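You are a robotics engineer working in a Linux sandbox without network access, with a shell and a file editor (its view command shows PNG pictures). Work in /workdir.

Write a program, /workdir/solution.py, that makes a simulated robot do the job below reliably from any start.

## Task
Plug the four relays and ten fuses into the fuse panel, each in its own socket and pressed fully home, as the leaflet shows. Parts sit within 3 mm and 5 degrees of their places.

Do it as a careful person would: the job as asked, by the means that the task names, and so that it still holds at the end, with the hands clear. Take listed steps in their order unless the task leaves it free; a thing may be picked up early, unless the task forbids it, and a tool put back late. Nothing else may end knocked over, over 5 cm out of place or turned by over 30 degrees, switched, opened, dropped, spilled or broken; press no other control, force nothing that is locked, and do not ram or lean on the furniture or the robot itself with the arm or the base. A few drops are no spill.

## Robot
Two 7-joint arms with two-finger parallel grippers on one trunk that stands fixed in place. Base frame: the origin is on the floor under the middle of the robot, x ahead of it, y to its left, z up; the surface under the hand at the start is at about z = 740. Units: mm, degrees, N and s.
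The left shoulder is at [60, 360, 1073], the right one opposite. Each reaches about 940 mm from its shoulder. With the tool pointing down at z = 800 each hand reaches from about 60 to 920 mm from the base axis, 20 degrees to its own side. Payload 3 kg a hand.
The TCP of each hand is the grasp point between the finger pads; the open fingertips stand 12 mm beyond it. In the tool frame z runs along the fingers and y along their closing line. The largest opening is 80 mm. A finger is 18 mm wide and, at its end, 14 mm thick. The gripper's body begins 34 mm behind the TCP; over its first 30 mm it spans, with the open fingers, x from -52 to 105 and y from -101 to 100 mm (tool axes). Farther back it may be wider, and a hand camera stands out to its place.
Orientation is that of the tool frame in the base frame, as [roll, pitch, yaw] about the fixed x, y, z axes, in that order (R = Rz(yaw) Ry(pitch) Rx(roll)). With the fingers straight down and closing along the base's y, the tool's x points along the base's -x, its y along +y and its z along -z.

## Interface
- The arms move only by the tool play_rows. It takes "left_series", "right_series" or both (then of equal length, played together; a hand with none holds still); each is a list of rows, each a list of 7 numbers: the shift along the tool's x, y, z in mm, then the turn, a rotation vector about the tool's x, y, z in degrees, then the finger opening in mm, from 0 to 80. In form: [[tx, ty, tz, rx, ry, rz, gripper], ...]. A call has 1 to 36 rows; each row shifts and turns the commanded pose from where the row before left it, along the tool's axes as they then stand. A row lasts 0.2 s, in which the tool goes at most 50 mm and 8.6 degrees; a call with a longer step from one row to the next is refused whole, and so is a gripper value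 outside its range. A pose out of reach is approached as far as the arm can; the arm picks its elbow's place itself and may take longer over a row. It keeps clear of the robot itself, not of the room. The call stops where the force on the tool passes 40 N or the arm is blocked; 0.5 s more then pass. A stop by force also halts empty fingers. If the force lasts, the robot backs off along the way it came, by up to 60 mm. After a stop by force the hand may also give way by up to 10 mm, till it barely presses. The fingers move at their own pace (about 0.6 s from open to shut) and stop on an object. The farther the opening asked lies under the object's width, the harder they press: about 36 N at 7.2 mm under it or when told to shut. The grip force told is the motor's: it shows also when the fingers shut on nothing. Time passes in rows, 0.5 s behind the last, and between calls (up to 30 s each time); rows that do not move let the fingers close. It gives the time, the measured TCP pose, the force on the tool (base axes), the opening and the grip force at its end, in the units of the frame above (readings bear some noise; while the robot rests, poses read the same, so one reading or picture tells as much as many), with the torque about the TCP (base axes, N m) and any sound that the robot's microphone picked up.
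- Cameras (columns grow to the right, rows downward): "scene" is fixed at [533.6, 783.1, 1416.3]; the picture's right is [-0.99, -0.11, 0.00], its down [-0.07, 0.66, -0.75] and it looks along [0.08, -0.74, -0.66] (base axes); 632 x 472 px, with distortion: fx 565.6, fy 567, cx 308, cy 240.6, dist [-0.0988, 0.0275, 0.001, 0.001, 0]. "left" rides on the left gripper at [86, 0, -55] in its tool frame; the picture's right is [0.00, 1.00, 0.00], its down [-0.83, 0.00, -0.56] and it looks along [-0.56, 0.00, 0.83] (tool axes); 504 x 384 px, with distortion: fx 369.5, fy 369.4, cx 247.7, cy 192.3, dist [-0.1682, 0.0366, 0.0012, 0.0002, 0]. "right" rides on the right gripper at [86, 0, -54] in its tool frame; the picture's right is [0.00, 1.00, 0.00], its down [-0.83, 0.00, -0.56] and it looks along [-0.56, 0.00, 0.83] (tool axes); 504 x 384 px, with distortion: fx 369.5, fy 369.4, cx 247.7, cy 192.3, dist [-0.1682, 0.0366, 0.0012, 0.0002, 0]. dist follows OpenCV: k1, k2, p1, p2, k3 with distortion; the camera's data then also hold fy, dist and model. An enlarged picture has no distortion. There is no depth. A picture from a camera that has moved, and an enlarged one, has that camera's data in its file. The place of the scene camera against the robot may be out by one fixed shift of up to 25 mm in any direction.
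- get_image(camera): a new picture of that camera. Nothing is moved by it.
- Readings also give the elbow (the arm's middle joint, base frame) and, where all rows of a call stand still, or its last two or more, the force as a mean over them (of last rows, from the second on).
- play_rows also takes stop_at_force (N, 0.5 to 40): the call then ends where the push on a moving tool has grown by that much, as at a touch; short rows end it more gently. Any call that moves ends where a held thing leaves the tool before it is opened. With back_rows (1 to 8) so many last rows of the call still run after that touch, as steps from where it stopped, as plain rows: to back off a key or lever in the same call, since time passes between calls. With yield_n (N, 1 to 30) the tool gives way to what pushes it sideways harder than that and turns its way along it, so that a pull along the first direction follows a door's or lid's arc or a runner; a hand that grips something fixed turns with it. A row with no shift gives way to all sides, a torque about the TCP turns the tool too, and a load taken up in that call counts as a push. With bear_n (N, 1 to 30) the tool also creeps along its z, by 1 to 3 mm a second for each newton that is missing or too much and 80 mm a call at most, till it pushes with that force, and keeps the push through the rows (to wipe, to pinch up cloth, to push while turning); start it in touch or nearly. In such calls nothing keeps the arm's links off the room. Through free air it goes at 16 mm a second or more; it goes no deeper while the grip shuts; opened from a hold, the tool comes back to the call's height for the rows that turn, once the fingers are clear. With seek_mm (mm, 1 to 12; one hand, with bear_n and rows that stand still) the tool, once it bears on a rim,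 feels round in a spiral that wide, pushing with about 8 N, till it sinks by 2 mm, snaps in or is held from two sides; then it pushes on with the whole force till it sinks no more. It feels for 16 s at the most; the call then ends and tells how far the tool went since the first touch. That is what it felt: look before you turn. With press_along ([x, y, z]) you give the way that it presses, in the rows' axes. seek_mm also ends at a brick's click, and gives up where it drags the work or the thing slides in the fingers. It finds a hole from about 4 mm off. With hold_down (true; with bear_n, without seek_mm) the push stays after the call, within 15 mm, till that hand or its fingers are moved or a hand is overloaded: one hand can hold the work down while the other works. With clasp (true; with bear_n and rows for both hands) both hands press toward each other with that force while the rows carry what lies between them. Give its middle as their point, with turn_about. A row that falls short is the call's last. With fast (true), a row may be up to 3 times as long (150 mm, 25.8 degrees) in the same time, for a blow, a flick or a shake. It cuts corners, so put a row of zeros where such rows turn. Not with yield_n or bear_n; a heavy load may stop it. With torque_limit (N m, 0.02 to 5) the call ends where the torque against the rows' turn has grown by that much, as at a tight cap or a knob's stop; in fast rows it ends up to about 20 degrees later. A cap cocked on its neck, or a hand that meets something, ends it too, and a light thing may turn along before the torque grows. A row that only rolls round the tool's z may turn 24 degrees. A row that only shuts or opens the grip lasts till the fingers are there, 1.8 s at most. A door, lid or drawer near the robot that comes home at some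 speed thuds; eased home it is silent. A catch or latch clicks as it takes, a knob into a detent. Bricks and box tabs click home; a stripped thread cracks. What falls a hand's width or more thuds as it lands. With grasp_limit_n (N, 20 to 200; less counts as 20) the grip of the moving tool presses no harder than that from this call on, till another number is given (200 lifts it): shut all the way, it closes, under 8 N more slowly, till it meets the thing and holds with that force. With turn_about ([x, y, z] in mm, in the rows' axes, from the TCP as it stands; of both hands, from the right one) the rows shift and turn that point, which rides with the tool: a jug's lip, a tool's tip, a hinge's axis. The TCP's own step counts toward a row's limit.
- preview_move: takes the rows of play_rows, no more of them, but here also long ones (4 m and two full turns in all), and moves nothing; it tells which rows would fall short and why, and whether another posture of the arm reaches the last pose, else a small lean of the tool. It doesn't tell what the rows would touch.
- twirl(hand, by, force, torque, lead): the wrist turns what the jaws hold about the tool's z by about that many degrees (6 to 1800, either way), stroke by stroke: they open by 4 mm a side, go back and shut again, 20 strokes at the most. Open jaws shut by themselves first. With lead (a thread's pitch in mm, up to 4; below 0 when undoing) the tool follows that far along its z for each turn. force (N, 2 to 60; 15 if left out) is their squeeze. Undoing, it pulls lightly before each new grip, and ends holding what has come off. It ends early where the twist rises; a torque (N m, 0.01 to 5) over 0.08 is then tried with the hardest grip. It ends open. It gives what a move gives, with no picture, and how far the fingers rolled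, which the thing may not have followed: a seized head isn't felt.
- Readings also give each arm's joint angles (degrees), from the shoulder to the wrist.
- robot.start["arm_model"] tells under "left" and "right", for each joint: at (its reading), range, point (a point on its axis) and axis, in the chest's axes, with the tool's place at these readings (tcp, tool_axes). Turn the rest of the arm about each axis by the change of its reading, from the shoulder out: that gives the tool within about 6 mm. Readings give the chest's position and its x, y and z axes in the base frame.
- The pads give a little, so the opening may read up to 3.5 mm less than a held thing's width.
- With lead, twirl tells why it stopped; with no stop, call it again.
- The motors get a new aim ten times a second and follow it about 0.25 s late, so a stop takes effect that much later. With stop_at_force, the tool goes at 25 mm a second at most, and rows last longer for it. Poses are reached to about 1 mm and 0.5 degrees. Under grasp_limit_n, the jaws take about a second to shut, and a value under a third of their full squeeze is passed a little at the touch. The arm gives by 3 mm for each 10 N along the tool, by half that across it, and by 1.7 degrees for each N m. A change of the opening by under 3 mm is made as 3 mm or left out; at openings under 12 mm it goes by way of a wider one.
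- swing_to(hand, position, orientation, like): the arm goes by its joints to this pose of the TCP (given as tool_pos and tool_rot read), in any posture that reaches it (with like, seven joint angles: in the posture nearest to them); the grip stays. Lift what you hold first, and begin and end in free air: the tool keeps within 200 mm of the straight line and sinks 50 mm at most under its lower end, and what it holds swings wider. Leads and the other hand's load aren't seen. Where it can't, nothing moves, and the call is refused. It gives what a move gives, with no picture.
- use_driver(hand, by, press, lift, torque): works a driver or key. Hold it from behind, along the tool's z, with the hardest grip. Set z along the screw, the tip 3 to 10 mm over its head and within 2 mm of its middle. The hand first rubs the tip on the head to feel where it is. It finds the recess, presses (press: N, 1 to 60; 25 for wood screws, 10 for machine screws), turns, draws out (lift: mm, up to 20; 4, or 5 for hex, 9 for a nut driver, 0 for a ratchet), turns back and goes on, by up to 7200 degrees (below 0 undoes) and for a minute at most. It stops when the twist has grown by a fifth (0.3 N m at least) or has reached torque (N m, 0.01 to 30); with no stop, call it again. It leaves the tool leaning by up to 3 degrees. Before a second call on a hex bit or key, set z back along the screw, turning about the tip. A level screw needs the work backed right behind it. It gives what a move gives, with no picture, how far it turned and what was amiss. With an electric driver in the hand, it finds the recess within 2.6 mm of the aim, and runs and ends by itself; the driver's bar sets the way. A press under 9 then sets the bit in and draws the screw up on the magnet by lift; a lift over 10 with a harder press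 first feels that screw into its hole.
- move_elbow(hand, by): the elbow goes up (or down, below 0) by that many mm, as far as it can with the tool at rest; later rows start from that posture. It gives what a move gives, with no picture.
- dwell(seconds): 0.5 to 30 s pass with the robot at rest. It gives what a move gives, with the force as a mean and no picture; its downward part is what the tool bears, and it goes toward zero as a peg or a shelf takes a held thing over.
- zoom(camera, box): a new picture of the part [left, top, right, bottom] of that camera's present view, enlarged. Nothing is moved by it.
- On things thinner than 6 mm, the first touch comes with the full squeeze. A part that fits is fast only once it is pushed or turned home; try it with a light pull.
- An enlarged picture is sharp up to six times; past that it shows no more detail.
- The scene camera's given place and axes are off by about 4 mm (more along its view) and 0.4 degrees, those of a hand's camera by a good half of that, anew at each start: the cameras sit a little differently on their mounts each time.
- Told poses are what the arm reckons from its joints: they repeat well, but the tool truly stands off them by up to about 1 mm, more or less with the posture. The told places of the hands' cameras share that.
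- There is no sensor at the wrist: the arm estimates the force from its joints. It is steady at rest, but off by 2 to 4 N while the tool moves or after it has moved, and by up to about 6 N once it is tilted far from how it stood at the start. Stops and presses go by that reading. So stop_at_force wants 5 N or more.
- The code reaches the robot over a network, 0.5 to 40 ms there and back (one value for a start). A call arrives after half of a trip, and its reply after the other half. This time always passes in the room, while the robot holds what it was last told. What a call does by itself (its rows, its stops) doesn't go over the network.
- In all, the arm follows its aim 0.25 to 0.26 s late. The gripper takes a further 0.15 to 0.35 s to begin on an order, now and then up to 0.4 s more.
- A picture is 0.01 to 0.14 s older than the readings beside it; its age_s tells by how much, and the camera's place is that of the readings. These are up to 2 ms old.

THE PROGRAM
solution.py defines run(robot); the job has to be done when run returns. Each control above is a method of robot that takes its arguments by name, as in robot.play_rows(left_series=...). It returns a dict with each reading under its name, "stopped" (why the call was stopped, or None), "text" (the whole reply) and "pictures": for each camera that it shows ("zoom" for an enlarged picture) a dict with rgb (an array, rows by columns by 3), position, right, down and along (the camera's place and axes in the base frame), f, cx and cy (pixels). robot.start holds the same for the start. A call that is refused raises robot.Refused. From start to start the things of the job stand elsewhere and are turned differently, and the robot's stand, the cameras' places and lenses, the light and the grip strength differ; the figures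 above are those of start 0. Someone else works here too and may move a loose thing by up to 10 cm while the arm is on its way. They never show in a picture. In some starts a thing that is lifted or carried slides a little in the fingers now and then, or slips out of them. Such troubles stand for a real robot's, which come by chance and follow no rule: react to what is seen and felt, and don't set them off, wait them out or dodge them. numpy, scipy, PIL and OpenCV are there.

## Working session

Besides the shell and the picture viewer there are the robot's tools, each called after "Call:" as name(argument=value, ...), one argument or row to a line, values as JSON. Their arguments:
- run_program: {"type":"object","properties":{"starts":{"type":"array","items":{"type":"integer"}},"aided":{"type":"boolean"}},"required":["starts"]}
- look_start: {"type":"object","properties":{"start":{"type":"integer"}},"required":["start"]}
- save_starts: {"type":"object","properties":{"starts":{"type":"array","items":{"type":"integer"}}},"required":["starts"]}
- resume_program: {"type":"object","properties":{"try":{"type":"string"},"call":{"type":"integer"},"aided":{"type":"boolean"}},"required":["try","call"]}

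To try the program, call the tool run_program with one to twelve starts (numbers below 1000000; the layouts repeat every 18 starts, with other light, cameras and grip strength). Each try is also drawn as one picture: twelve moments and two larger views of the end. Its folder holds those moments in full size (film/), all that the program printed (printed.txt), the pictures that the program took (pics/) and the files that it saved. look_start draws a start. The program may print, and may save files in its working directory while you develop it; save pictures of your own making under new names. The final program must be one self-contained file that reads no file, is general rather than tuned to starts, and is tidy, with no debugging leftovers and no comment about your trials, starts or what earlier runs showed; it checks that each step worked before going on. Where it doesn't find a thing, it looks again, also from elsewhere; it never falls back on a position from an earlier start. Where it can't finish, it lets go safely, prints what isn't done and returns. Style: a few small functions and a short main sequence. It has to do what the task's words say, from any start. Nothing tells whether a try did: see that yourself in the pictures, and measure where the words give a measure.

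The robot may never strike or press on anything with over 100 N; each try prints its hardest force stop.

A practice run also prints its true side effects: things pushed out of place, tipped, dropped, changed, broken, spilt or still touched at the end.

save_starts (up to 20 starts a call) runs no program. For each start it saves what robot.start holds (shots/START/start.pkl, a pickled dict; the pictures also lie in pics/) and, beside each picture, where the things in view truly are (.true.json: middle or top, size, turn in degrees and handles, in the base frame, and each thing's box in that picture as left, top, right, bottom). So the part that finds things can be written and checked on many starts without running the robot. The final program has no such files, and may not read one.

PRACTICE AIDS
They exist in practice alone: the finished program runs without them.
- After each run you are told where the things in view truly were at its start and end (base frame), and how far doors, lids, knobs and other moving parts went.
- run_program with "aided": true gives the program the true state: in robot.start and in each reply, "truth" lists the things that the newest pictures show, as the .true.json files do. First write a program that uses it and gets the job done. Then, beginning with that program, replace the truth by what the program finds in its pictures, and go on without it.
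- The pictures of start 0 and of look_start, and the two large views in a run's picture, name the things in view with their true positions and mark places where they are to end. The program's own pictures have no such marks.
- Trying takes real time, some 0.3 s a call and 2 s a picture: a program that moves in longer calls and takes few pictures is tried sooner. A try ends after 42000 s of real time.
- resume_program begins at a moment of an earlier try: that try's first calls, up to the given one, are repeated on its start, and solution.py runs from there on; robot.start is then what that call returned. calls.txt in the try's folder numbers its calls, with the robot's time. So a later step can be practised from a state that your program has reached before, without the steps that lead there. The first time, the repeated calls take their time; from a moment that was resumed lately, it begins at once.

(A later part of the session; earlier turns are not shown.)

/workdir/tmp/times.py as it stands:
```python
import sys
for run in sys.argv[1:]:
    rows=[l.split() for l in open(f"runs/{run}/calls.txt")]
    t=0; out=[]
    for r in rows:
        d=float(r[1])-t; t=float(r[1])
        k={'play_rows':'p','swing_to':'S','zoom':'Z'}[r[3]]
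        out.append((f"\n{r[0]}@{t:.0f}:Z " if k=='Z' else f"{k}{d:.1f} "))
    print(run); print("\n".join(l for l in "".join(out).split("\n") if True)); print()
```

```bash
cd /workdir && sed -n 1330,1731p tmp/final_v5.py
```

```text
    for part in bench.loose():
        colour = tint(part, bench.poses[part.name], views, bench.boxes(part))
        if colour is None or colour < 0.2:
            sought.append(part)
        if colour is not None and colour < 0.2:
            del bench.poses[part.name]
    tried = []
    for _ in range(3):
        places = []
        for colour, points in spots(bench, views).items() if sought else ():
            fresh = [point for point in points if all(norm(point - old) > 8 for c, old in tried if c == colour)]
            places += [(colour, point) for point in fresh[:sum(family(part) == colour for part in sought)]]
        for colour, point in sorted(places, key=lambda place: -bench.arms[0].side * place[1][1]):
            tried.append((colour, point))
            with suppress(Trouble):
                sought.remove(inspect(bench, [part for part in sought if family(part) == colour], point))
    sort_greys(bench)


def find(bench, part):
    """Seek a part where it was last, then round that place, then all over the table."""
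    last = bench.poses.pop(part.name, None)
    if last is not None:
        point = bench.ground(apply(last, part.shape.middle))
        with suppress(Trouble):
            return inspect(bench, [part], point)
        with suppress(Trouble):
            survey(bench, two_views(bench, point, 340, 400))
    for sights in (WIDE_SIGHTS, NEAR_SIGHTS):
        if part.name not in bench.poses:
            survey(bench, tour(bench, sights))
    if part.name not in bench.poses:
        raise Lost("it is not found")


def first_look(bench):
    """Look over the table ahead for the panel's rough pose; keep off all that the leaflet behind it may take up."""
    arm, level = bench.arms[0], TABLE_LEVEL + PANEL_HEIGHT
    bench.arms[1].swing(HOME)
    for x, y in ((660, 20), (600, -100), (680, 140), (520, 40)):
        arm.go([arm.eye_on(np.array([x, y, level]), 350, 0, lean) for lean in (12, 0)], [], np.array([0, 9]))
        pose, quality = find_panel(arm.look(), level)
        if quality > 0.5:
            panel = shift(*pose[:3, 3]) @ turn(z=untwist(pose)[5])
            bench.place(panel, placed(panel, LEAFLET_ZONE))
            return
    raise Trouble("the panel is not found")


def colour_cast(bench, views):
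    """How far the table's hue in the views is from that of wood."""
    grid, hues = table_grid(bench.panel, 1)[::5, ::5], [np.array([HUES["wood"]])]
    for view in views:
        pixels = view.project(grid)
        fair = view.sees(grid, bench.fixed) & (sample(view.clipped, pixels) == 0)
        hues.append(sample(view.chroma, pixels)[fair])
    return np.median(np.vstack(hues), 0) - HUES["wood"]


def tune(bench):
    """Feel the panel's height with the first arm, and fit its camera's pose and colour cast."""
    arm, boxes = bench.arms[0], bench.boxes()
    arm.go([hand_pose(apply(bench.panel, [-30, arm.side * 30, 32]), 0, 0)], boxes)
    arm.grip(20)
    if not arm.touch(moved(arm.aim, -40 * UP)):
        raise Trouble("the panel is not felt")
    panel = shift(z=arm.pose[2, 3] - 12 - bench.panel[2, 3]) @ bench.panel
    arm.opening, point, views = 80.0, apply(panel, [0, arm.side * 30, 0]), []
    arm.line(moved(arm.pose, 50 * UP))
    for yaw, lean in ((0, 18), (-70, 6), (70, 0)):
        arm.view_from_above(point, 210, boxes, arm.side * yaw * np.array([1, 0.7]), lean)
        views.append(arm.look(point, 170))
    fingers = find_fingers(arm.look(arm.pose[:3, 3], 110), arm.width)
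    arm.lens, panel = calibrate(views, panel, fingers, arm.lens)
    bench.place(panel, placed(panel, LEAFLET_ZONE))
    views = sightings(bench, WIDE_SIGHTS, arm.side)
    arm.cast, arm.dazzled = arm.cast + colour_cast(bench, views), any(view.burnt.any() for view in views)


def take_stock(bench):
    """Find the panel, what stands round it, and the parts."""
    first_look(bench)
    for arm in list(bench.arms):
        bench.use(arm)
        tune(bench)
    views = tour(bench, WIDE_SIGHTS)
    bench.place(bench.panel, furniture(views, bench.panel))
    survey(bench, views)


# ---------------------------------------------------------------- handling the parts

# Where the pins are tried in turn, along the tool's x and y.
SEARCH = [[(0.4, 0), (1.3, 0), (-0.5, 0)], [(0.4, 0), (0.4, 0.8), (0.4, -0.8)], [(0.9, 0), (2.1, 0), (-1.3, 0)]]


def check_grip(arm, plan):
    if not -4 < arm.width - plan.width < 2:
        raise Trouble("it is not well between the fingers")


def second_look(bench, part, arm):
    """The pose of a part that is about to be grasped; where it is hidden from here, the known one."""
    pose = bench.poses[part.name]
    middle = apply(pose, part.shape.middle)
    view, boxes = arm.look(middle, 60), near(bench.boxes(part), middle, 150)
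    if tint(part, pose, [view], boxes) is None:
        return pose
    seen, _ = relocate(part, view, pose, boxes, 8, np.arange(-12, 13, 4)[:, None] * UP)
    seen, share = fit_part(part.shape, [view], seen, boxes, (1, 1, 0.05, 0.01, 0.01, 2), (1, 0.7, 0.5))
    if share < 0.55:
        raise Trouble("it is not where it was")
    return seen


def pick(bench, part, plan):
    """Grasp a part and lift it. A grasp that fails is shunned till the part has been lifted."""
    bench.shunned.append(plan.tool)
    arm, down = bench.use(plan.arm), sinking(plan.tool)
    arm.approach(hover(plan.tool), plan.tool, bench.boxes())
    arm.grip(plan.width + 2 * plan.play)
    seen = second_look(bench, part, arm)
    tool, bench.poses[part.name] = seen @ inv(bench.poses[part.name]) @ plan.tool, seen
    low = tip_level(tool, plan.width) < lowest(part.shape, seen) + TIP_GAP + 0.6
    if not arm.line(moved(tool, -12 * down), moved(tool, -4 * down), step=5, stop_at_force=9):
        raise Trouble("the fingers met something")
    arm.touch(moved(tool, 3 * low * down))
    level = arm.pose[2, 3] if arm.pose[2, 3] > tool[2, 3] - 2 else tool[2, 3]
    if level > arm.aim[2, 3] + 0.8:
        arm.line(moved(arm.aim, (level - arm.aim[2, 3]) * UP))
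    arm.grip(0)
    arm.hold = inv(arm.pose) @ tool @ plan.hold
    arm.hold[1, 3] = plan.hold[1, 3]
    check_grip(arm, plan)
    bench.shunned.clear()
    arm.line(moved(arm.aim, -8 * down), moved(arm.aim, -45 * down), step=15)
    check_grip(arm, plan)


def let_go(arm):
    arm.hold = None
    arm.grip(arm.width + 6)
    arm.line(moved(arm.aim, 10 * UP), moved(arm.aim, 45 * UP))


def land(arm, tool, above, below):
    """Lower the hand till it touches, slowly from a little above a tool pose to a little below; True at a touch."""
    return arm.touch(moved(tool, above * UP), 9, 5) or arm.touch(moved(tool, -below * UP))


def put(bench, part, plan):
    """Lay the held part down at the plan's goal."""
    arm, tool = plan.arm, plan.goal @ inv(plan.arm.hold)
    arm.approach(moved(tool, 35 * UP), tool, bench.boxes(part))
    check_grip(arm, plan)
    land(arm, tool, 7, 3)
    bench.poses[part.name] = moved(plan.goal, (arm.pose - tool)[:3, 3] * [1, 1, 0])
    let_go(arm)


def check_roll(bench, part):
    """Look down on a relay that was just laid down, to be sure which way round its pins are."""
    arm, pose, boxes = bench.arms[0], bench.poses[part.name], bench.boxes(part)
    pins = apply(pose, -5 * UP)
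    arm.view_from_above(pins, 170, boxes)
    view = arm.look(apply(pose, 7 * UP), 75)
    rolls = [relocate(part, view, pose @ turn(z=roll), near(boxes, pins, 150), 4, np.outer((-4, 0, 4), UP))
             for roll in (0, 90, 180, 270)]
    bench.poses[part.name] = max(rolls, key=lambda found: found[1])[0]


def sight(bench, part, arm, goal):
    """Look at the held part with its pins on the panel: renew its pose in the hand, and give the socket's pose."""
    shape, held, boxes = part.shape, arm.pose @ arm.hold, near(bench.boxes(part), goal[:3, 3], 150)
    tips = -shape.pin * UP
    view = arm.look(apply(held, tips / 2), 55)
    panel = refit_panel(view, bench.panel, boxes + placed(held, shape.boxes))
    socket, closing = panel @ inv(bench.panel) @ goal, arm.pose[:3, 1]
    held = shift(z=-lowest(shape, inv(socket) @ held)) @ held
    tries = []
    for reach, tilts, slack in ((2, [0], 0.3), (6, range(-20, 21, 4), 3)):
        seen, _ = relocate(part, view, held, boxes, reach, np.outer(tilts, closing))
        seen = shift(z=-lowest(shape, inv(socket) @ seen)) @ seen
        seen, share = fit_part(shape, [view], seen, boxes, np.r_[1, 1, 0.03, 0.3 + slack * np.abs(closing)],
                               (1, 0.7, 0.5, 0.3), tips)
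        tries.append((share - slack / 30, seen))
        if share > 0.8:
            break
    share, seen = max(tries, key=lambda found: found[0])
    if share < 0.4:
        raise Trouble("it has shifted in the fingers")
    arm.hold = inv(arm.pose) @ seen
    return socket


def bear_down(arm, tool, force):
    """Sink on the upright line of a tool pose till that force is met; True where a part snapped in on the way.

    The arm gives by turning about its shoulder, so the aim is led toward the shoulder as the load grows.
    A part snaps in just short of its stop, so the push goes on for three steps after that."""
    out = tool[:3, 3] - arm.chain.points[1]
    slant = 0.72 * out[2] * out * [1, 1, 0] / (out[:2] @ out[:2])
    snapped, last_aim, last_level = False, tool[2, 3] - 25, tool[2, 3] - 0.5
    while arm.aim[2, 3] > last_aim and arm.pose[2, 3] > last_level:
        sag = max(arm.pose[2, 3] - arm.aim[2, 3], 0)
        moving = arm.line(moved(tool, (arm.aim[2, 3] - 1.5 - tool[2, 3]) * UP + slant * min(sag + 0.8, 2 * sag)))
        if "snap" in (arm.heard or ""):
            snapped, force, last_aim, last_level = True, 30, arm.aim[2, 3] - 4, tool[2, 3] - 1.2
        if not moving or arm.force[2] > force or norm((arm.pose - tool)[:2, 3]) > 2.5:
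            break
    return snapped


def unload(arm, rise):
    """Take the push off, then rise."""
    arm.line(arm.pose, moved(arm.pose, rise * UP), step=5)


def feel_panel(bench, part, arm, goal):
    """Set the held part's pins down beside their slots and look: gives the socket's pose."""
    tool = goal @ inv(arm.hold)
    for aside in (-3.5, 4):
        beside = moved(tool, part.shape.pin * UP + aside * unit(tool[:3, 0] * [1, 1, 0]))
        if land(arm, beside, 7, 5):
            return sight(bench, part, arm, goal)
        arm.line(moved(beside, 7 * UP))
    raise Trouble("its pins do not meet the panel")


def probe(arm, part, socket, offset):
    """Try the pins at one place and push on if they enter: whether the part snapped in, and how proud it stands."""
    depth, tool = part.shape.pin, socket @ inv(arm.hold)
    tool = moved(tool, unit(tool[:3, :2].T * [1, 1, 0]).T @ offset)
    arm.line(moved(arm.aim, 2 * UP), moved(tool, (depth + 2) * UP), moved(tool, (depth + 1) * UP), step=3)
    snapped = bear_down(arm, tool, 12)
    if not snapped and arm.pose[2, 3] < tool[2, 3] + depth - 0.9:
        snapped = bear_down(arm, tool, 32)
    return snapped, arm.pose[2, 3] - tool[2, 3] if norm((arm.pose - tool)[:2, 3]) < 2 else depth - 1


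def press(bench, part, snapped):
    """Press a plugged part's head down with shut fingertips; unless it snaps or has snapped, go by its height."""
    arm, socket = bench.arms[0], bench.poses[part.name]
    yaw = np.degrees(np.arctan2(-arm.aim[0, 1], arm.aim[1, 1]))
    tool = hand_pose(apply(socket, (part.shape.height + 12) * UP), yaw, 0)
    arm.grip(0)
    arm.line(moved(tool, (part.shape.pin + 8) * UP))
    arm.touch(moved(tool, -3 * UP))
    home = bear_down(arm, tool, 30 if snapped else 33) or snapped or -1.5 < arm.pose[2, 3] - tool[2, 3] < 0.6
    unload(arm, 50)
    if not home:
        raise Trouble("it is not home")


def plug(bench, part, plan):
    """Feel the held part's pins into their slots and push it home; if it slides in the grip, with the fingertips."""
    arm, depth, tool = plan.arm, part.shape.pin, plan.goal @ inv(plan.arm.hold)
    arm.approach(moved(tool, (depth + 30) * UP), tool, bench.boxes(part))
    for offsets in SEARCH:
        check_grip(arm, plan)
        socket = feel_panel(bench, part, arm, plan.goal)
        for offset in offsets:
            snapped, proud = probe(arm, part, socket, offset)
            if snapped or proud < 3:
                bench.poses[part.name] = socket
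                unload(arm, 0)
                let_go(arm)
                if not snapped or abs(proud) > 1:
                    press(bench, part, snapped)
                return
            if proud < depth - 0.9:
                unload(arm, depth + 6)
                break
            unload(arm, 3)
    raise Trouble("its pins do not find their slots")


def drag(bench, part):
    """Draw a part that the fingers can't take toward the open table."""
    pose = bench.poses[part.name]
    arm, opening, tool, way = plan_drag(bench.arms, part.shape, pose, bench.boxes(part), bench.shunned)
    bench.shunned.append(tool)
    bench.use(arm).grip(opening)
    arm.approach(moved(tool, 45 * UP), tool, bench.boxes())
    land(arm, tool, 6, 4)
    if arm.pose[2, 3] > tool[2, 3] + 8:
        raise Trouble("the fingers met something")
    arm.line(moved(arm.aim, -2 * UP), moved(arm.aim, way - 2 * UP), step=2.5, stop_at_force=15)
    bench.poses[part.name] = moved(pose, (arm.pose - tool)[:3, 3] * [1, 1, 0])
    arm.line(moved(arm.aim, 50 * UP))


def set_down(bench, part):
    """Lay the held part on a free spot of the table, or else on what is under it."""
    arm, boxes = bench.arms[0], bench.boxes(part)
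    above = open_spot(bench.panel, boxes) + 70 * UP
    tools = np.array([hand_pose(above, yaw, lean) for yaw in range(-90, 91, 45) for lean in (0, 25, 50)])
    with suppress(Trouble):
        arm.go(tools, boxes, 4 * np.abs((tools @ arm.hold)[:, 2, 2]))
    arm.touch(moved(arm.aim, (above[2] - 70 - arm.aim[2, 3]) * UP), 7, 3)
    bench.poses[part.name] = arm.pose @ arm.hold
    let_go(arm)


def recover(bench, part):
    """After trouble, rise and empty the hand."""
    arm = bench.arms[0]
    if arm.hold is not None:
        arm.grip(0)
        bench.poses[part.name] = arm.pose @ arm.hold
        arm.hold = arm.hold if arm.width > 1.5 else None
    arm.line(moved(arm.aim, 40 * UP), step=15)
    if arm.hold is not None:
        set_down(bench, part)


def advance(bench, part):
    """Take a part one step on its way: into the open, to the panel's edge, or home."""
    plan = plan_way(bench.arms, part, bench.poses[part.name], bench.panel, bench.boxes(part), bench.shunned)
    if plan is None or len(bench.shunned) % 4 == 3:
        drag(bench, part)
        find(bench, part)
        return
    pick(bench, part, plan)
    if plan.goal[2, 2] > 0.9:
        plug(bench, part, plan)
        bench.home.add(part.name)
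        return
    put(bench, part, plan)
    if plan.goal[2, 3] < bench.panel[2, 3]:
        find(bench, part)
    elif part.shape is RELAY:
        check_roll(bench, part)


def fit_in(bench, part):
    """Get one part home. After each trouble it is sought afresh, and if trouble lasts, its surroundings too."""
    troubles, lost = 0, part.name not in bench.poses
    bench.shunned.clear()
    for _ in range(14):
        if part.name in bench.home:
            return
        try:
            if lost:
                find(bench, part)
            if lost and troubles % 3 == 2:
                survey(bench, two_views(bench, bench.poses[part.name][:3, 3], 340, 400))
            lost = part.name not in bench.poses
            if not lost:
                advance(bench, part)
        except Lost as trouble:
            print(f"{part.name}: {trouble}")
            return
        except MISHAPS as trouble:
            print(f"{part.name}: {trouble}; trying again")
            troubles, lost = troubles + 1, True
            attempt(recover, bench, part)


def review(bench):
    """Look at the panel: a part that doesn't show in its socket is not home after all."""
    arm = bench.arm_for(bench.panel[:3, 3])
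    arm.view_from_above(bench.panel[:3, 3], 340, bench.boxes(), (0, -30, 30), 24)
    view = arm.look(bench.panel[:3, 3], 260)
    for part in [part for part in PARTS if part.name in bench.home]:
        colour = tint(part, bench.poses[part.name], [view], bench.boxes(part))
        if colour is not None and colour < 0.15:
            print(f"{part.name}: it is not in its socket")
            bench.home.remove(part.name)
            del bench.poses[part.name]


def attempt(action, *arguments):
    """Try an action up to three times; True where it worked."""
    for _ in range(3):
        try:
            action(*arguments)
            return True
        except MISHAPS as trouble:
            print(trouble)
    return False


def complete(bench, parts):
    """Get these parts home and check them by sight, going once more over any that are not."""
    for _ in range(2):
        for part in parts:
            fit_in(bench, part)
        attempt(review, bench)
        if all(part.name in bench.home for part in parts):
            return


def run(robot):
    bench, due = Bench(robot), []
    if attempt(take_stock, bench):
        for step in STEPS:
            due += step
            complete(bench, due)
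    bench.park()
    undone = [part.name for part in PARTS if part.name not in bench.home]
    print("Not done: " + ", ".join(undone) if undone else "All relays and fuses are home.")
```

Call:
resume_program(
  try="040_start9015",
  call=642,
)

```text
start 9015: the program ran to its end; ended at 1036 s after 0 calls; force stops 0; side effects: blade red is still touched; picture: runs/046_start9015/film.png
truly, at the start (base frame, mm): black relay middle [531.0, 356.0, 754.0], turned -16.0 degrees; green relay middle [544.0, 122.0, 754.0], turned 120.0 degrees; grey relay middle [583.0, 196.0, 754.0], turned -75.0 degrees; yellow relay middle [843.0, 323.0, 754.0], turned -105.0 degrees; blue maxi fuse middle [530.0, -190.0, 744.0], turned 1.0 degrees; orange maxi fuse middle [528.0, 28.0, 744.0], turned 75.0 degrees; green maxi fuse middle [564.0, -297.0, 744.0], turned -12.0 degrees; red maxi fuse middle [860.0, -264.0, 744.0], turned 44.0 degrees; yellow blade fuse middle [797.0, -230.0, 743.0], turned 79.0 degrees; red blade fuse middle [610.0, 86.0, 749.0], turned 178.0 degrees; green blade fuse middle [794.0, -99.0, 743.0], turned -96.0 degrees; brown blade fuse middle [638.0, -389.0, 743.0], turned 169.0 degrees; blue blade fuse middle [494.0, -30.0, 743.0], turned 151.0 degrees; purple blade fuse middle [560.0, -77.0, 743.0], turned 76.0 degrees; fuse holder middle [685.0, -275.0, 749.0], turned -90.0 degrees; relay holder middle [685.0, 255.0, 749.0], turned -90.0 degrees
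truly, at the end (base frame, mm): black relay middle [719.0, 78.0, 797.0], turned -90.0 degrees; green relay middle [719.0, 26.0, 797.0], turned -90.0 degrees; grey relay middle [719.0, -26.0, 797.0], turned -90.0 degrees; yellow relay middle [719.0, -78.0, 797.0], turned -90.0 degrees; blue maxi fuse middle [661.0, 92.0, 795.0], turned -90.0 degrees; orange maxi fuse middle [661.0, 66.0, 795.0], turned -90.0 degrees; green maxi fuse middle [661.0, 40.0, 795.0], turned -90.0 degrees; red maxi fuse middle [661.0, 14.0, 795.0], turned -90.0 degrees; yellow blade fuse middle [661.0, -18.0, 793.0], turned -90.0 degrees; red blade fuse middle [661.0, -35.0, 793.0], turned -90.0 degrees; brown blade fuse middle [638.0, -389.0, 743.0], turned 169.0 degrees; blue blade fuse middle [494.0, -30.0, 743.0], turned 151.0 degrees; purple blade fuse middle [560.0, -77.0, 743.0], turned 76.0 degrees; fuse holder middle [685.0, -275.0, 749.0], turned -90.0 degrees; leaflet middle [937.0, 27.0, 873.0], turned -88.0 degrees; relay holder middle [685.0, 255.0, 749.0], turned -90.0 degrees
None
time: 1036.0
left_tool_pos: [454.4, 422.2, 1116.0]
left_tool_rot: [179.9, 0.0, -180.0]
left_contact_force: [-0.6, -2.3, -0.7]
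left_wrist_torque: [0.35, -0.08, 0.02]
left_grip_width: 34.0
left_grip_force: 0.2
left_joint angles: [-8.3, -28.0, -0.6, 140.1, -0.4, 67.9, -8.7]
left_elbow: [-14.8, 349.8, 1390.9]
right_tool_pos: [661.0, -42.9, 806.5]
right_tool_rot: [-179.6, 9.4, -90.0]
right_contact_force: [-1.1, 0.1, 0.9]
right_wrist_torque: [0.01, -0.06, 0.04]
right_grip_width: 17.9
right_grip_force: 40.2
right_joint angles: [18.3, 42.1, 9.2, 99.8, 3.9, 34.2, -68.2]
right_elbow: [313.8, -262.0, 1253.1]
right joints allow a turn about the tool's z of: [210.0, -170.0]
chest position: [-0.1, 0.1, 1073.1]
chest axes: [[1.0, 0.0, 0.0], [0.0, 1.0, 0.0], [0.0, 0.0, 1.0]]
```

Call:
resume_program(
  try="040_start9015",
  call=691,
)

```text
start 9015: the program ran to its end; ended at 1102 s after 0 calls; force stops 1, the hardest at 40 N; side effects: blade green is still touched; picture: runs/047_start9015/film.png
truly, at the start (base frame, mm): black relay middle [531.0, 356.0, 754.0], turned -16.0 degrees; green relay middle [544.0, 122.0, 754.0], turned 120.0 degrees; grey relay middle [583.0, 196.0, 754.0], turned -75.0 degrees; yellow relay middle [843.0, 323.0, 754.0], turned -105.0 degrees; blue maxi fuse middle [530.0, -190.0, 744.0], turned 1.0 degrees; orange maxi fuse middle [528.0, 28.0, 744.0], turned 75.0 degrees; green maxi fuse middle [564.0, -297.0, 744.0], turned -12.0 degrees; red maxi fuse middle [860.0, -264.0, 744.0], turned 44.0 degrees; yellow blade fuse middle [797.0, -230.0, 743.0], turned 79.0 degrees; red blade fuse middle [610.0, 86.0, 749.0], turned 178.0 degrees; green blade fuse middle [794.0, -99.0, 743.0], turned -96.0 degrees; brown blade fuse middle [638.0, -389.0, 743.0], turned 169.0 degrees; blue blade fuse middle [494.0, -30.0, 743.0], turned 151.0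 degrees; purple blade fuse middle [560.0, -77.0, 743.0], turned 76.0 degrees; fuse holder middle [685.0, -275.0, 749.0], turned -90.0 degrees; relay holder middle [685.0, 255.0, 749.0], turned -90.0 degrees
truly, at the end (base frame, mm): black relay middle [719.0, 78.0, 797.0], turned -90.0 degrees; green relay middle [719.0, 26.0, 797.0], turned -90.0 degrees; grey relay middle [719.0, -26.0, 797.0], turned -90.0 degrees; yellow relay middle [719.0, -78.0, 797.0], turned -90.0 degrees; blue maxi fuse middle [661.0, 92.0, 795.0], turned -90.0 degrees; orange maxi fuse middle [661.0, 66.0, 795.0], turned -90.0 degrees; green maxi fuse middle [661.0, 40.0, 795.0], turned -90.0 degrees; red maxi fuse middle [661.0, 14.0, 795.0], turned -90.0 degrees; yellow blade fuse middle [661.0, -18.0, 793.0], turned -90.0 degrees; red blade fuse middle [661.0, -35.0, 793.0], turned -90.0 degrees; green blade fuse middle [661.0, -51.0, 793.0], turned -90.0 degrees; brown blade fuse middle [638.0, -389.0, 743.0], turned 169.0 degrees; blue blade fuse middle [494.0, -30.0, 743.0], turned 151.0 degrees; purple blade fuse middle [560.0, -77.0, 743.0], turned 76.0 degrees; fuse holder middle [685.0, -275.0, 749.0], turned -90.0 degrees; leaflet middle [937.0, 27.0, 873.0], turned -88.0 degrees
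None
time: 1101.5
left_tool_pos: [453.9, 422.2, 1116.3]
left_tool_rot: [179.9, 0.0, -180.0]
left_contact_force: [-0.7, -2.0, -0.2]
left_wrist_torque: [0.29, -0.18, -0.17]
left_grip_width: 34.0
left_grip_force: 0.2
left_joint angles: [-8.3, -28.0, -0.6, 140.1, -0.4, 67.9, -8.7]
left_elbow: [-14.8, 349.8, 1390.9]
right_tool_pos: [660.8, -59.4, 806.2]
right_tool_rot: [-179.0, 10.4, -89.7]
right_contact_force: [-2.4, -1.8, 25.1]
right_wrist_torque: [0.2, 0.09, 0.1]
right_grip_width: 18.2
right_grip_force: 40.2
right_joint angles: [16.3, 41.0, 9.8, 102.3, 5.3, 32.2, -71.1]
right_elbow: [313.8, -271.0, 1258.1]
right joints allow a turn about the tool's z of: [220.0, -170.0]
chest position: [-0.6, 0.1, 1073.1]
chest axes: [[1.0, 0.0, 0.0006], [0.0, 1.0, 0.0], [-0.0006, 0.0, 1.0]]
stops so far: 1, the hardest at 40 N
```

Call:
resume_program(
  try="040_start9015",
  call=677,
)

```text
start 9015: the program ran to its end; ended at 1091 s after 0 calls; force stops 1, the hardest at 40 N; side effects: blade green is still touched; picture: runs/048_start9015/film.png
truly, at the start (base frame, mm): black relay middle [531.0, 356.0, 754.0], turned -16.0 degrees; green relay middle [544.0, 122.0, 754.0], turned 120.0 degrees; grey relay middle [583.0, 196.0, 754.0], turned -75.0 degrees; yellow relay middle [843.0, 323.0, 754.0], turned -105.0 degrees; blue maxi fuse middle [530.0, -190.0, 744.0], turned 1.0 degrees; orange maxi fuse middle [528.0, 28.0, 744.0], turned 75.0 degrees; green maxi fuse middle [564.0, -297.0, 744.0], turned -12.0 degrees; red maxi fuse middle [860.0, -264.0, 744.0], turned 44.0 degrees; yellow blade fuse middle [797.0, -230.0, 743.0], turned 79.0 degrees; red blade fuse middle [610.0, 86.0, 749.0], turned 178.0 degrees; green blade fuse middle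 [794.0, -99.0, 743.0], turned -96.0 degrees; brown blade fuse middle [638.0, -389.0, 743.0], turned 169.0 degrees; blue blade fuse middle [494.0, -30.0, 743.0], turned 151.0 degrees; purple blade fuse middle [560.0, -77.0, 743.0], turned 76.0 degrees; fuse holder middle [685.0, -275.0, 749.0], turned -90.0 degrees; relay holder middle [685.0, 255.0, 749.0], turned -90.0 degrees
truly, at the end (base frame, mm): black relay middle [719.0, 78.0, 797.0], turned -90.0 degrees; green relay middle [719.0, 26.0, 797.0], turned -90.0 degrees; grey relay middle [719.0, -26.0, 797.0], turned -90.0 degrees; yellow relay middle [719.0, -78.0, 797.0], turned -90.0 degrees; blue maxi fuse middle [661.0, 92.0, 795.0], turned -90.0 degrees; orange maxi fuse middle [661.0, 66.0, 795.0], turned -90.0 degrees; green maxi fuse middle [661.0, 40.0, 795.0], turned -90.0 degrees; red maxi fuse middle [661.0, 14.0, 795.0], turned -90.0 degrees; yellow blade fuse middle [661.0, -18.0, 793.0], turned -90.0 degrees; green blade fuse middle [661.0, -51.0, 801.0], turned -90.0 degrees; brown blade fuse middle [638.0, -389.0, 743.0], turned 169.0 degrees; blue blade fuse middle [494.0, -30.0, 743.0], turned 151.0 degrees; purple blade fuse middle [560.0, -77.0, 743.0], turned 76.0 degrees; fuse holder middle [685.0, -275.0, 749.0], turned -90.0 degrees; leaflet middle [937.0, 27.0, 873.0], turned -88.0 degrees; relay holder middle [685.0, 255.0, 749.0], turned -90.0 degrees
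None
time: 1091.2
left_tool_pos: [454.4, 422.2, 1116.0]
left_tool_rot: [179.9, 0.0, -180.0]
left_contact_force: [-0.5, -2.2, -0.1]
left_wrist_torque: [0.32, -0.16, -0.17]
left_grip_width: 34.0
left_grip_force: 0.2
left_joint angles: [-8.3, -28.0, -0.6, 140.1, -0.4, 67.9, -8.7]
left_elbow: [-14.8, 349.8, 1390.9]
right_tool_pos: [661.3, -59.0, 814.6]
right_tool_rot: [-179.6, 9.9, -89.8]
right_contact_force: [-1.4, -0.8, 0.8]
right_wrist_torque: [0.04, -0.08, 0.04]
right_grip_width: 17.9
right_grip_force: 40.2
right_joint angles: [16.7, 40.2, 9.4, 101.9, 5.1, 34.0, -70.6]
right_elbow: [310.8, -271.0, 1262.1]
right joints allow a turn about the tool's z of: [220.0, -170.0]
chest position: [-0.1, 0.1, 1073.1]
chest axes: [[1.0, 0.0, 0.0], [0.0, 1.0, 0.0], [0.0, 0.0, 1.0]]
stops so far: 1, the hardest at 40 N
```

Call:
resume_program(
  try="040_start9015",
  call=653,
)

```text
start 9015: the program ran to its end; ended at 1053 s after 0 calls; force stops 1, the hardest at 40 N; side effects: none; picture: runs/049_start9015/film.png
truly, at the start (base frame, mm): black relay middle [531.0, 356.0, 754.0], turned -16.0 degrees; green relay middle [544.0, 122.0, 754.0], turned 120.0 degrees; grey relay middle [583.0, 196.0, 754.0], turned -75.0 degrees; yellow relay middle [843.0, 323.0, 754.0], turned -105.0 degrees; blue maxi fuse middle [530.0, -190.0, 744.0], turned 1.0 degrees; orange maxi fuse middle [528.0, 28.0, 744.0], turned 75.0 degrees; green maxi fuse middle [564.0, -297.0, 744.0], turned -12.0 degrees; red maxi fuse middle [860.0, -264.0, 744.0], turned 44.0 degrees; yellow blade fuse middle [797.0, -230.0, 743.0], turned 79.0 degrees; red blade fuse middle [610.0, 86.0, 749.0], turned 178.0 degrees; green blade fuse middle [794.0, -99.0, 743.0], turned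 -96.0 degrees; brown blade fuse middle [638.0, -389.0, 743.0], turned 169.0 degrees; blue blade fuse middle [494.0, -30.0, 743.0], turned 151.0 degrees; purple blade fuse middle [560.0, -77.0, 743.0], turned 76.0 degrees; fuse holder middle [685.0, -275.0, 749.0], turned -90.0 degrees; relay holder middle [685.0, 255.0, 749.0], turned -90.0 degrees
truly, at the end (base frame, mm): black relay middle [719.0, 78.0, 797.0], turned -90.0 degrees; green relay middle [719.0, 26.0, 797.0], turned -90.0 degrees; grey relay middle [719.0, -26.0, 797.0], turned -90.0 degrees; yellow relay middle [719.0, -78.0, 797.0], turned -90.0 degrees; blue maxi fuse middle [661.0, 92.0, 795.0], turned -90.0 degrees; orange maxi fuse middle [661.0, 66.0, 795.0], turned -90.0 degrees; green maxi fuse middle [661.0, 40.0, 795.0], turned -90.0 degrees; red maxi fuse middle [661.0, 14.0, 795.0], turned -90.0 degrees; yellow blade fuse middle [661.0, -18.0, 793.0], turned -90.0 degrees; red blade fuse middle [661.0, -35.0, 793.0], turned -90.0 degrees; blue blade fuse middle [494.0, -30.0, 743.0], turned 151.0 degrees; purple blade fuse middle [560.0, -77.0, 743.0], turned 76.0 degrees; leaflet middle [937.0, 27.0, 873.0], turned -88.0 degrees; fuse holder middle [685.0, -275.0, 749.0], turned -90.0 degrees; relay holder middle [685.0, 255.0, 749.0], turned -90.0 degrees
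stopped in row 1 (right hand): the force on the tool passed its limit at 40 N (the readings are from after the stop); the commanded pose is now the measured one
time: 1052.5
left_tool_pos: [454.5, 422.2, 1116.0]
left_tool_rot: [179.9, 0.0, -180.0]
left_contact_force: [-0.2, -2.4, -0.9]
left_mean force: [-0.28, -2.35, -0.85]
left_wrist_torque: [0.33, -0.1, -0.01]
left_grip_width: 34.0
left_grip_force: 0.1
left_joint angles: [-8.3, -28.0, -0.6, 140.1, -0.4, 67.9, -8.7]
left_elbow: [-15.0, 349.9, 1390.8]
right_tool_pos: [790.7, -100.0, 752.3]
right_tool_rot: [-180.0, 0.0, -166.3]
right_contact_force: [-1.2, -0.3, -0.3]
right_mean force: [-2.88, -1.45, 1.78]
right_wrist_torque: [0.15, 0.0, 0.13]
right_grip_width: 18.2
right_grip_force: 40.2
right_joint angles: [18.6, 69.0, 1.8, 55.5, -2.0, 55.5, 6.7]
right_elbow: [366.9, -254.1, 1109.2]
right joints allow a turn about the tool's z of: [120.0, -230.0]
chest position: [-0.1, 0.1, 1073.1]
chest axes: [[1.0, 0.0, 0.0], [0.0, 1.0, 0.0], [0.0, 0.0, 1.0]]
stops so far: 1, the hardest at 40 N
stopped in row 1 (right hand): the force on the tool passed its limit at 40 N (the readings are from after the stop); the commanded pose is now the measured one
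```

Call:
resume_program(
  try="040_start9015",
  call=652,
)

```text
start 9015: the program ran to its end; ended at 1052 s after 0 calls; force stops 0; side effects: none; picture: runs/050_start9015/film.png
truly, at the start (base frame, mm): black relay middle [531.0, 356.0, 754.0], turned -16.0 degrees; green relay middle [544.0, 122.0, 754.0], turned 120.0 degrees; grey relay middle [583.0, 196.0, 754.0], turned -75.0 degrees; yellow relay middle [843.0, 323.0, 754.0], turned -105.0 degrees; blue maxi fuse middle [530.0, -190.0, 744.0], turned 1.0 degrees; orange maxi fuse middle [528.0, 28.0, 744.0], turned 75.0 degrees; green maxi fuse middle [564.0, -297.0, 744.0], turned -12.0 degrees; red maxi fuse middle [860.0, -264.0, 744.0], turned 44.0 degrees; yellow blade fuse middle [797.0, -230.0, 743.0], turned 79.0 degrees; red blade fuse middle [610.0, 86.0, 749.0], turned 178.0 degrees; green blade fuse middle [794.0, -99.0, 743.0], turned -96.0 degrees; brown blade fuse middle [638.0, -389.0, 743.0], turned 169.0 degrees; blue blade fuse middle [494.0, -30.0, 743.0], turned 151.0 degrees; purple blade fuse middle [560.0, -77.0, 743.0], turned 76.0 degrees; fuse holder middle [685.0, -275.0, 749.0], turned -90.0 degrees; relay holder middle [685.0, 255.0, 749.0], turned -90.0 degrees
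truly, at the end (base frame, mm): black relay middle [719.0, 78.0, 797.0], turned -90.0 degrees; green relay middle [719.0, 26.0, 797.0], turned -90.0 degrees; grey relay middle [719.0, -26.0, 797.0], turned -90.0 degrees; yellow relay middle [719.0, -78.0, 797.0], turned -90.0 degrees; blue maxi fuse middle [661.0, 92.0, 795.0], turned -90.0 degrees; orange maxi fuse middle [661.0, 66.0, 795.0], turned -90.0 degrees; green maxi fuse middle [661.0, 40.0, 795.0], turned -90.0 degrees; red maxi fuse middle [661.0, 14.0, 795.0], turned -90.0 degrees; yellow blade fuse middle [661.0, -18.0, 793.0], turned -90.0 degrees; red blade fuse middle [661.0, -35.0, 793.0], turned -90.0 degrees; blue blade fuse middle [494.0, -30.0, 743.0], turned 151.0 degrees; purple blade fuse middle [560.0, -77.0, 743.0], turned 76.0 degrees; leaflet middle [937.0, 27.0, 873.0], turned -88.0 degrees; fuse holder middle [685.0, -275.0, 749.0], turned -90.0 degrees; relay holder middle [685.0, 255.0, 749.0], turned -90.0 degrees
None
time: 1051.7
left_tool_pos: [454.4, 422.2, 1116.0]
left_tool_rot: [179.9, 0.0, -180.0]
left_contact_force: [-0.3, -2.3, -0.8]
left_wrist_torque: [0.29, -0.09, 0.02]
left_grip_width: 34.0
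left_grip_force: 0.2
left_joint angles: [-8.3, -28.0, -0.6, 140.1, -0.4, 67.9, -8.7]
left_elbow: [-14.8, 349.8, 1390.9]
right_tool_pos: [790.6, -99.9, 752.1]
right_tool_rot: [180.0, 0.0, -166.3]
right_contact_force: [-1.5, -0.9, 0.3]
right_wrist_torque: [0.11, -0.01, 0.04]
right_grip_width: 34.0
right_grip_force: 0.0
right_joint angles: [18.6, 69.0, 1.8, 55.5, -2.0, 55.5, 6.7]
right_elbow: [366.8, -254.0, 1109.1]
right joints allow a turn about the tool's z of: [120.0, -230.0]
chest position: [-0.1, 0.1, 1073.1]
chest axes: [[1.0, 0.0, 0.0], [0.0, 1.0, 0.0], [0.0, 0.0, 1.0]]
```

```bash
cd /workdir && python tmp/times.py 040_start9011 | grep -v "^[0-9]*@[0-9]*:Z S[0-9.]* $" | cut -c1-170
```

```text
040_start9011
S1.4 S2.2 
3@4:Z S2.6 p1.5 p3.2 p1.5 S1.3 
13@19:Z 
24@35:Z S3.6 S3.0 p1.4 p3.1 p1.4 S1.2 
35@54:Z 
56@80:Z S3.1 S2.1 
107@241:Z S12.0 S3.8 
124@303:Z S9.5 S2.6 p1.8 
128@317:Z p3.1 p0.9 p1.1 p1.5 S1.3 S2.0 p1.7 p1.8 p1.1 p1.2 S2.3 
140@335:Z S5.5 S4.3 S1.0 p1.2 
145@347:Z p3.0 p1.1 p1.1 p1.3 S1.2 p7.2 p1.5 p1.7 
154@365:Z p1.6 p0.7 p0.7 p0.7 p0.7 p0.7 p0.8 p0.7 p0.7 p0.7 p0.7 p0.8 p0.7 p0.7 p0.7 p0.7 p0.7 p0.8 p0.7 p1.5 p1.4 p1.1 S4.7 S3.3 p1.3 
180@393:Z p3.0 p1.2 p1.1 p1.3 S1.1 S1.7 p1.7 p1.8 p1.8 p1.1 S2.4 
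192@411:Z S6.1 S2.5 S2.4 p1.6 
197@424:Z p3.1 p0.9 p1.3 p1.3 S4.3 S1.2 p1.5 p1.9 
206@439:Z p1.6 p0.8 p0.7 p0.7 p0.7 p0.7 p0.7 p0.7 p0.8 p0.7 p0.7 p0.7 p0.7 p0.7 p0.7 p0.8 p0.7 p0.7 p0.7 p1.5 p1.1 p1.2 S6.3 S3.4 p1.2 
232@468:Z p2.9 p1.0 p0.9 p1.3 S5.0 S1.3 p1.7 p1.9 p1.6 p1.1 S2.7 
244@490:Z S6.3 S2.3 S2.4 p1.2 
249@502:Z p3.1 p1.1 p1.1 p1.4 S4.2 S1.1 p1.5 p2.0 
258@518:Z p1.7 p0.7 p0.7 p0.7 p0.7 p0.7 p0.8 p0.7 p0.7 p0.7 p0.7 p0.7 p0.7 p0.8 p0.7 p0.7 p0.7 p0.7 p0.7 p0.8 p1.5 p1.6 p1.1 S6.8 S3.6 p1.2 
285@549:Z p3.1 p1.1 p1.1 p1.5 S1.7 p0.7 p1.2 S2.3 
308@624:Z S15.8 p1.3 
311@641:Z p3.1 p0.9 p1.2 p1.3 S1.2 S1.9 S0.9 p1.8 p1.7 p1.1 p1.2 S2.4 
324@659:Z S5.2 S4.2 S1.0 p1.2 
329@671:Z p3.1 p1.1 p1.1 p1.4 S1.3 S4.0 S1.0 p1.5 p2.0 
339@688:Z p1.5 p0.7 p0.7 p0.7 p0.7 p0.8 p0.7 p0.7 p0.7 p0.7 p0.7 p0.8 p0.7 p0.7 p0.7 p0.7 p0.7 p0.7 p0.8 p1.5 p1.1 p1.1 S4.0 
363@710:Z S5.3 S3.4 p1.2 
367@720:Z p3.0 p1.3 p0.7 p1.1 p1.3 S4.2 S1.4 p1.7 p1.9 p1.1 p1.2 S2.8 S3.8 S1.8 p1.2 
383@748:Z p3.0 p1.3 p0.7 p0.9 p1.5 S4.1 S1.3 p1.5 p2.0 
393@764:Z p1.5 p0.8 p0.7 p0.7 p0.7 p0.7 p0.7 p0.7 p0.8 p0.7 p0.7 p0.7 p0.7 p0.7 p0.7 p0.7 p0.8 p0.7 p1.3 p1.1 p1.1 S3.8 S1.8 p1.1 
418@788:Z p3.2 p1.3 p0.7 p1.6 p1.3 S1.4 S5.3 S1.0 p1.7 p1.8 p1.2 p1.1 S2.7 S4.2 S1.0 p0.7 
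435@818:Z p3.0 p1.3 p0.7 p1.1 p1.3 S1.2 S3.9 p1.5 p1.9 
445@834:Z p1.8 p0.7 p0.8 p0.7 p0.7 p0.7 p0.8 p0.7 p0.7 p0.8 p0.7 p0.7 p0.7 p0.7 p0.7 p0.7 p0.8 p0.7 p1.3 p1.1 p1.1 S15.1 p1.5 S3.6 p2.1 p1.8 p3.9 p1.1 S2.1 S3.4 S0.9 
477@887:Z S1.9 S2.0 
480@891:Z p19.6 S1.3 S3.6 p2.1 p1.7 p6.6 p1.0 S2.3 
491@933:Z p30.3 S3.5 p2.1 p2.1 p7.3 p1.0 S2.2 
501@985:Z p27.4 S2.1 p2.1 p2.0 p7.3 p1.0 S2.4 
511@1033:Z S14.1 p1.1 
514@1048:Z p3.2 p1.3 p0.7 p1.6 p0.7 p1.1 S1.8 S1.3 p5.1 p1.4 p1.2 S2.5 
529@1074:Z S7.7 p0.7 
532@1082:Z p3.1 p1.7 p1.1 p1.4 S1.1 S2.2 p1.7 p2.1 p0.9 p1.1 S2.4 S3.7 p1.2 
546@1106:Z p3.1 p1.3 p0.7 p1.2 p1.3 S1.3 S2.4 S2.3 S0.9 p1.5 p1.8 
558@1124:Z p1.5 p0.8 p0.7 p0.7 p0.7 p0.7 p0.7 p0.8 p0.7 p0.7 p0.7 p0.7 p0.7 p0.8 p0.7 p0.7 p0.7 p1.3 p1.4 p1.1 S3.4 p1.2 
581@1146:Z p3.2 p1.6 p1.1 p1.3 S1.2 S3.2 p1.7 p1.7 p1.5 p1.2 S4.3 S2.3 S2.4 p1.2 
596@1173:Z p3.0 p1.3 p0.7 p1.1 p1.4 S1.3 S3.9 S0.9 p1.6 p1.9 
607@1190:Z p1.8 p0.7 p0.7 p0.7 p0.8 p0.7 p0.7 p0.7 p0.7 p0.7 p0.8 p0.7 p0.7 p0.7 p0.7 p0.7 p0.7 p0.8 p1.3 p1.4 p1.1 S3.2 S4.2 
631@1216:Z S4.8 S2.6 p0.9 
635@1224:Z p2.9 p1.4 p0.7 p0.9 p1.3 S1.2 S2.1 p1.7 p2.1 p0.9 p1.1 S1.9 S3.7 p1.2 
650@1247:Z p3.1 p1.3 p0.8 p0.9 p1.3 S1.3 S2.3 S2.3 S1.0 p1.5 p1.9 
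662@1265:Z p1.7 p0.7 p0.7 p0.7 p0.7 p0.7 p0.8 p0.7 p0.7 p0.7 p0.7 p0.7 p0.8 p0.7 p0.7 p0.7 p1.5 p1.1 p1.2 S2.8 S2.4 p1.2 
685@1287:Z p3.1 p1.3 p0.7 p1.1 p1.4 S1.2 S4.5 p1.7 p1.9 p1.2 p1.1 S2.0 S3.6 p1.3 
700@1314:Z p3.1 p1.3 p0.8 p1.1 p1.3 S1.4 S2.3 S2.2 S1.0 p1.5 p1.9 
712@1331:Z p1.8 p0.7 p0.7 p0.7 p0.7 p0.8 p0.7 p0.7 p0.7 p0.7 p0.7 p0.7 p0.8 p0.7 p0.7 p0.7 p0.7 p1.3 p1.4 p1.1 p1.1 p0.9 p2.6 p0.7 p0.7 p0.7 p0.7 p0.7 p0.8 p0.7 p0.7 p0.7
761@1405:Z S14.5 p1.3 
764@1421:Z p2.9 p1.1 p1.1 p1.5 S1.9 S4.8 p1.8 p1.6 p1.4 p1.1 S3.2 S3.5 
779@1451:Z S8.2 p0.9 
782@1460:Z p3.1 p1.3 p0.7 p1.0 p1.3 S1.1 S2.0 p1.7 p2.3 p1.4 p1.1 S3.9 S2.4 S2.2 p1.2 
798@1486:Z p3.1 p1.4 p0.7 p1.1 p1.3 S1.4 S2.3 S2.3 S1.0 p1.5 p2.0 
810@1505:Z p1.7 p0.8 p0.7 p0.7 p0.7 p0.7 p0.8 p0.7 p0.7 p0.7 p0.7 p0.7 p0.8 p0.7 p0.7 p0.7 p1.3 p1.4 p1.2 p1.1 p1.0 p2.6 p0.7 p0.7 p0.7 p0.7 p0.7 p0.8 p0.7 p0.7 p0.7 p0.7
850@1544:Z p3.1 p1.3 p0.7 p1.1 p1.3 S3.5 p1.7 p2.1 p1.1 p1.1 S2.2 S3.7 p1.2 
864@1568:Z p3.2 p1.3 p0.7 p1.1 p1.3 S4.2 S1.0 p1.5 p1.8 
874@1584:Z p1.7 p0.7 p0.8 p0.7 p0.7 p0.7 p0.7 p0.7 p0.8 p0.7 p0.7 p0.7 p0.7 p0.8 p0.7 p0.7 p1.3 p1.1 p1.1 p1.1 p1.0 p2.6 p0.7 p0.7 p0.7 p0.7 p0.7 p0.8 p0.7 p0.7 p0.7 p0.7
923@1654:Z S8.2 p1.3 
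926@1663:Z p2.9 p1.4 p0.7 p1.1 p1.3 S1.9 S1.4 p1.7 p1.5 p1.6 p1.1 S2.5 S3.7 p1.2 
941@1687:Z p2.9 p1.4 p0.7 p0.9 p1.3 S4.2 S1.0 p1.5 p1.9 
951@1703:Z p1.8 p0.7 p0.7 p0.7 p0.7 p0.7 p0.7 p0.8 p0.7 p0.7 p0.7 p0.7 p0.8 p0.7 p0.7 p0.7 p1.3 p1.1 p1.1 S3.0 S2.5 p1.1 
974@1725:Z p3.1 p1.3 p0.7 p1.3 p1.4 S5.0 S1.0 p1.7 p1.9 p1.4 p1.1 S2.4 S3.7 p1.2 
989@1753:Z p1.3 S3.7 
994@1760:Z S17.7 S2.2 S1.9 p0.8 
999@1783:Z p3.2 p1.3 p0.7 p1.1 p1.3 S3.2 p1.7 p1.8 p1.3 p1.2 S5.0 S2.3 S2.4 p0.7 
1014@1810:Z p3.0 p1.3 p0.7 p1.1 p1.4 S4.2 S0.9 p1.6 p1.6 
1024@1826:Z p1.7 p0.7 p0.7 p0.8 p0.7 p0.7 p0.7 p0.7 p0.7 p0.7 p0.8 p0.7 p0.7 p0.7 p0.7 p0.7 p0.7 p1.6 p1.1 p1.1 p1.1 p1.1 p2.5 p0.7 p0.7 p0.7 p0.7 p0.8 p0.7 p0.7 p0.7 p0.
1064@1867:Z S3.7 S0.8 
```

Call:
resume_program(
  try="040_start9011",
  call=518,
)

```text
start 9011: the program ran to its end; ended at 1060 s after 0 calls; force stops 0; side effects: none; picture: runs/051_start9011/film.png
truly, at the start (base frame, mm): black relay middle [612.0, 105.0, 754.0], turned 8.0 degrees; green relay middle [588.0, 8.0, 754.0], turned -42.0 degrees; grey relay middle [867.0, 418.0, 754.0], turned -164.0 degrees; yellow relay middle [827.0, 239.0, 754.0], turned 65.0 degrees; blue maxi fuse middle [878.0, -214.0, 744.0], turned -152.0 degrees; orange maxi fuse middle [780.0, -117.0, 744.0], turned -163.0 degrees; green maxi fuse middle [823.0, 73.0, 749.0], turned 0.0 degrees; red maxi fuse middle [543.0, -75.0, 744.0], turned -122.0 degrees; yellow blade fuse middle [600.0, -247.0, 743.0], turned -57.0 degrees; red blade fuse middle [770.0, -368.0, 743.0], turned 133.0 degrees; green blade fuse middle [819.0, -29.0, 745.0], turned 4.0 degrees; brown blade fuse middle [819.0, -337.0, 743.0], turned 82.0 degrees; blue blade fuse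 middle [862.0, -95.0, 743.0], turned -45.0 degrees; purple blade fuse middle [813.0, -191.0, 743.0], turned 133.0 degrees; fuse holder middle [735.0, -225.0, 749.0], turned -90.0 degrees; relay holder middle [735.0, 305.0, 749.0], turned -90.0 degrees
truly, at the end (base frame, mm): 
None
time: 1059.8
left_tool_pos: [771.7, 223.8, 754.8]
left_tool_rot: [179.7, 0.1, 104.8]
left_contact_force: [-1.7, -0.4, -0.5]
left_mean force: [-1.75, -0.41, -0.45]
left_wrist_torque: [0.0, -0.11, 0.14]
left_grip_width: 0.0
left_grip_force: 20.2
left_joint angles: [8.6, 56.4, 2.8, 79.4, -3.5, 44.0, -62.6]
left_elbow: [365.0, 310.1, 1179.0]
right_tool_pos: [454.5, -422.4, 1116.2]
right_tool_rot: [-179.8, 0.1, -180.0]
right_contact_force: [-2.7, -1.0, -0.5]
right_mean force: [-2.74, -1.02, -0.52]
right_wrist_torque: [0.31, -0.29, -0.22]
right_grip_width: 34.5
right_grip_force: 0.1
right_joint angles: [-8.0, -28.1, -0.7, 140.1, -0.6, 67.8, -8.5]
right_elbow: [-14.9, -350.3, 1391.0]
left joints allow a turn about the tool's z of: [160.0, -200.0]
chest position: [0.0, 0.0, 1073.0]
chest axes: [[1.0, 0.0, 0.0], [0.0, 1.0, 0.0], [0.0, 0.0, 1.0]]
```

Call:
resume_program(
  try="040_start9011",
  call=850,
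)

```text
start 9011: the program ran to its end; ended at 1548 s after 0 calls; force stops 0; side effects: none; picture: runs/052_start9011/film.png
truly, at the start (base frame, mm): black relay middle [612.0, 105.0, 754.0], turned 8.0 degrees; green relay middle [588.0, 8.0, 754.0], turned -42.0 degrees; grey relay middle [867.0, 418.0, 754.0], turned -164.0 degrees; yellow relay middle [827.0, 239.0, 754.0], turned 65.0 degrees; blue maxi fuse middle [878.0, -214.0, 744.0], turned -152.0 degrees; orange maxi fuse middle [780.0, -117.0, 744.0], turned -163.0 degrees; green maxi fuse middle [823.0, 73.0, 749.0], turned 0.0 degrees; red maxi fuse middle [543.0, -75.0, 744.0], turned -122.0 degrees; yellow blade fuse middle [600.0, -247.0, 743.0], turned -57.0 degrees; red blade fuse middle [770.0, -368.0, 743.0], turned 133.0 degrees; green blade fuse middle [819.0, -29.0, 745.0], turned 4.0 degrees; brown blade fuse middle [819.0, -337.0, 743.0], turned 82.0 degrees; blue blade fuse middle [862.0, -95.0, 743.0], turned -45.0 degrees; purple blade fuse middle [813.0, -191.0, 743.0], turned 133.0 degrees; fuse holder middle [735.0, -225.0, 749.0], turned -90.0 degrees; relay holder middle [735.0, 305.0, 749.0], turned -90.0 degrees
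truly, at the end (base frame, mm): 
None
2.45 times; it has an f, cx and cy of its own
```

Call:
resume_program(
  try="040_start9011",
  call=978,
)

```text
start 9011: the program ran to its end; ended at 1739 s after 0 calls; force stops 0; side effects: none; picture: runs/053_start9011/film.png
truly, at the start (base frame, mm): black relay middle [612.0, 105.0, 754.0], turned 8.0 degrees; green relay middle [588.0, 8.0, 754.0], turned -42.0 degrees; grey relay middle [867.0, 418.0, 754.0], turned -164.0 degrees; yellow relay middle [827.0, 239.0, 754.0], turned 65.0 degrees; blue maxi fuse middle [878.0, -214.0, 744.0], turned -152.0 degrees; orange maxi fuse middle [780.0, -117.0, 744.0], turned -163.0 degrees; green maxi fuse middle [823.0, 73.0, 749.0], turned 0.0 degrees; red maxi fuse middle [543.0, -75.0, 744.0], turned -122.0 degrees; yellow blade fuse middle [600.0, -247.0, 743.0], turned -57.0 degrees; red blade fuse middle [770.0, -368.0, 743.0], turned 133.0 degrees; green blade fuse middle [819.0, -29.0, 745.0], turned 4.0 degrees; brown blade fuse middle [819.0, -337.0, 743.0], turned 82.0 degrees; blue blade fuse middle [862.0, -95.0, 743.0], turned -45.0 degrees; purple blade fuse middle [813.0, -191.0, 743.0], turned 133.0 degrees; fuse holder middle [735.0, -225.0, 749.0], turned -90.0 degrees; relay holder middle [735.0, 305.0, 749.0], turned -90.0 degrees
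truly, at the end (base frame, mm): 
None
time: 1738.7
left_tool_pos: [454.6, 422.1, 1116.4]
left_tool_rot: [-180.0, 0.0, -179.8]
left_contact_force: [-0.3, 0.6, 0.7]
left_mean force: [-0.23, 0.59, 0.66]
left_wrist_torque: [-0.01, 0.02, 0.16]
left_grip_width: 24.0
left_grip_force: 0.2
left_joint angles: [-8.3, -28.0, -0.5, 140.0, -0.3, 68.0, -8.5]
left_elbow: [-15.0, 350.1, 1391.0]
right_tool_pos: [821.1, -195.5, 754.3]
right_tool_rot: [180.0, 0.0, -27.5]
right_contact_force: [0.0, -3.4, -1.4]
right_mean force: [-0.05, -3.44, -1.11]
right_wrist_torque: [0.25, 0.28, -0.17]
right_grip_width: 0.0
right_grip_force: 17.9
right_joint angles: [10.1, 69.8, 3.8, 53.8, -4.2, 56.5, -138.7]
right_elbow: [379.1, -298.3, 1105.0]
right joints allow a turn about the tool's z of: [270.0, -80.0]
chest position: [0.0, 0.0, 1073.0]
chest axes: [[1.0, 0.0, 0.0], [0.0, 1.0, 0.0], [0.0, 0.0, 1.0]]
```

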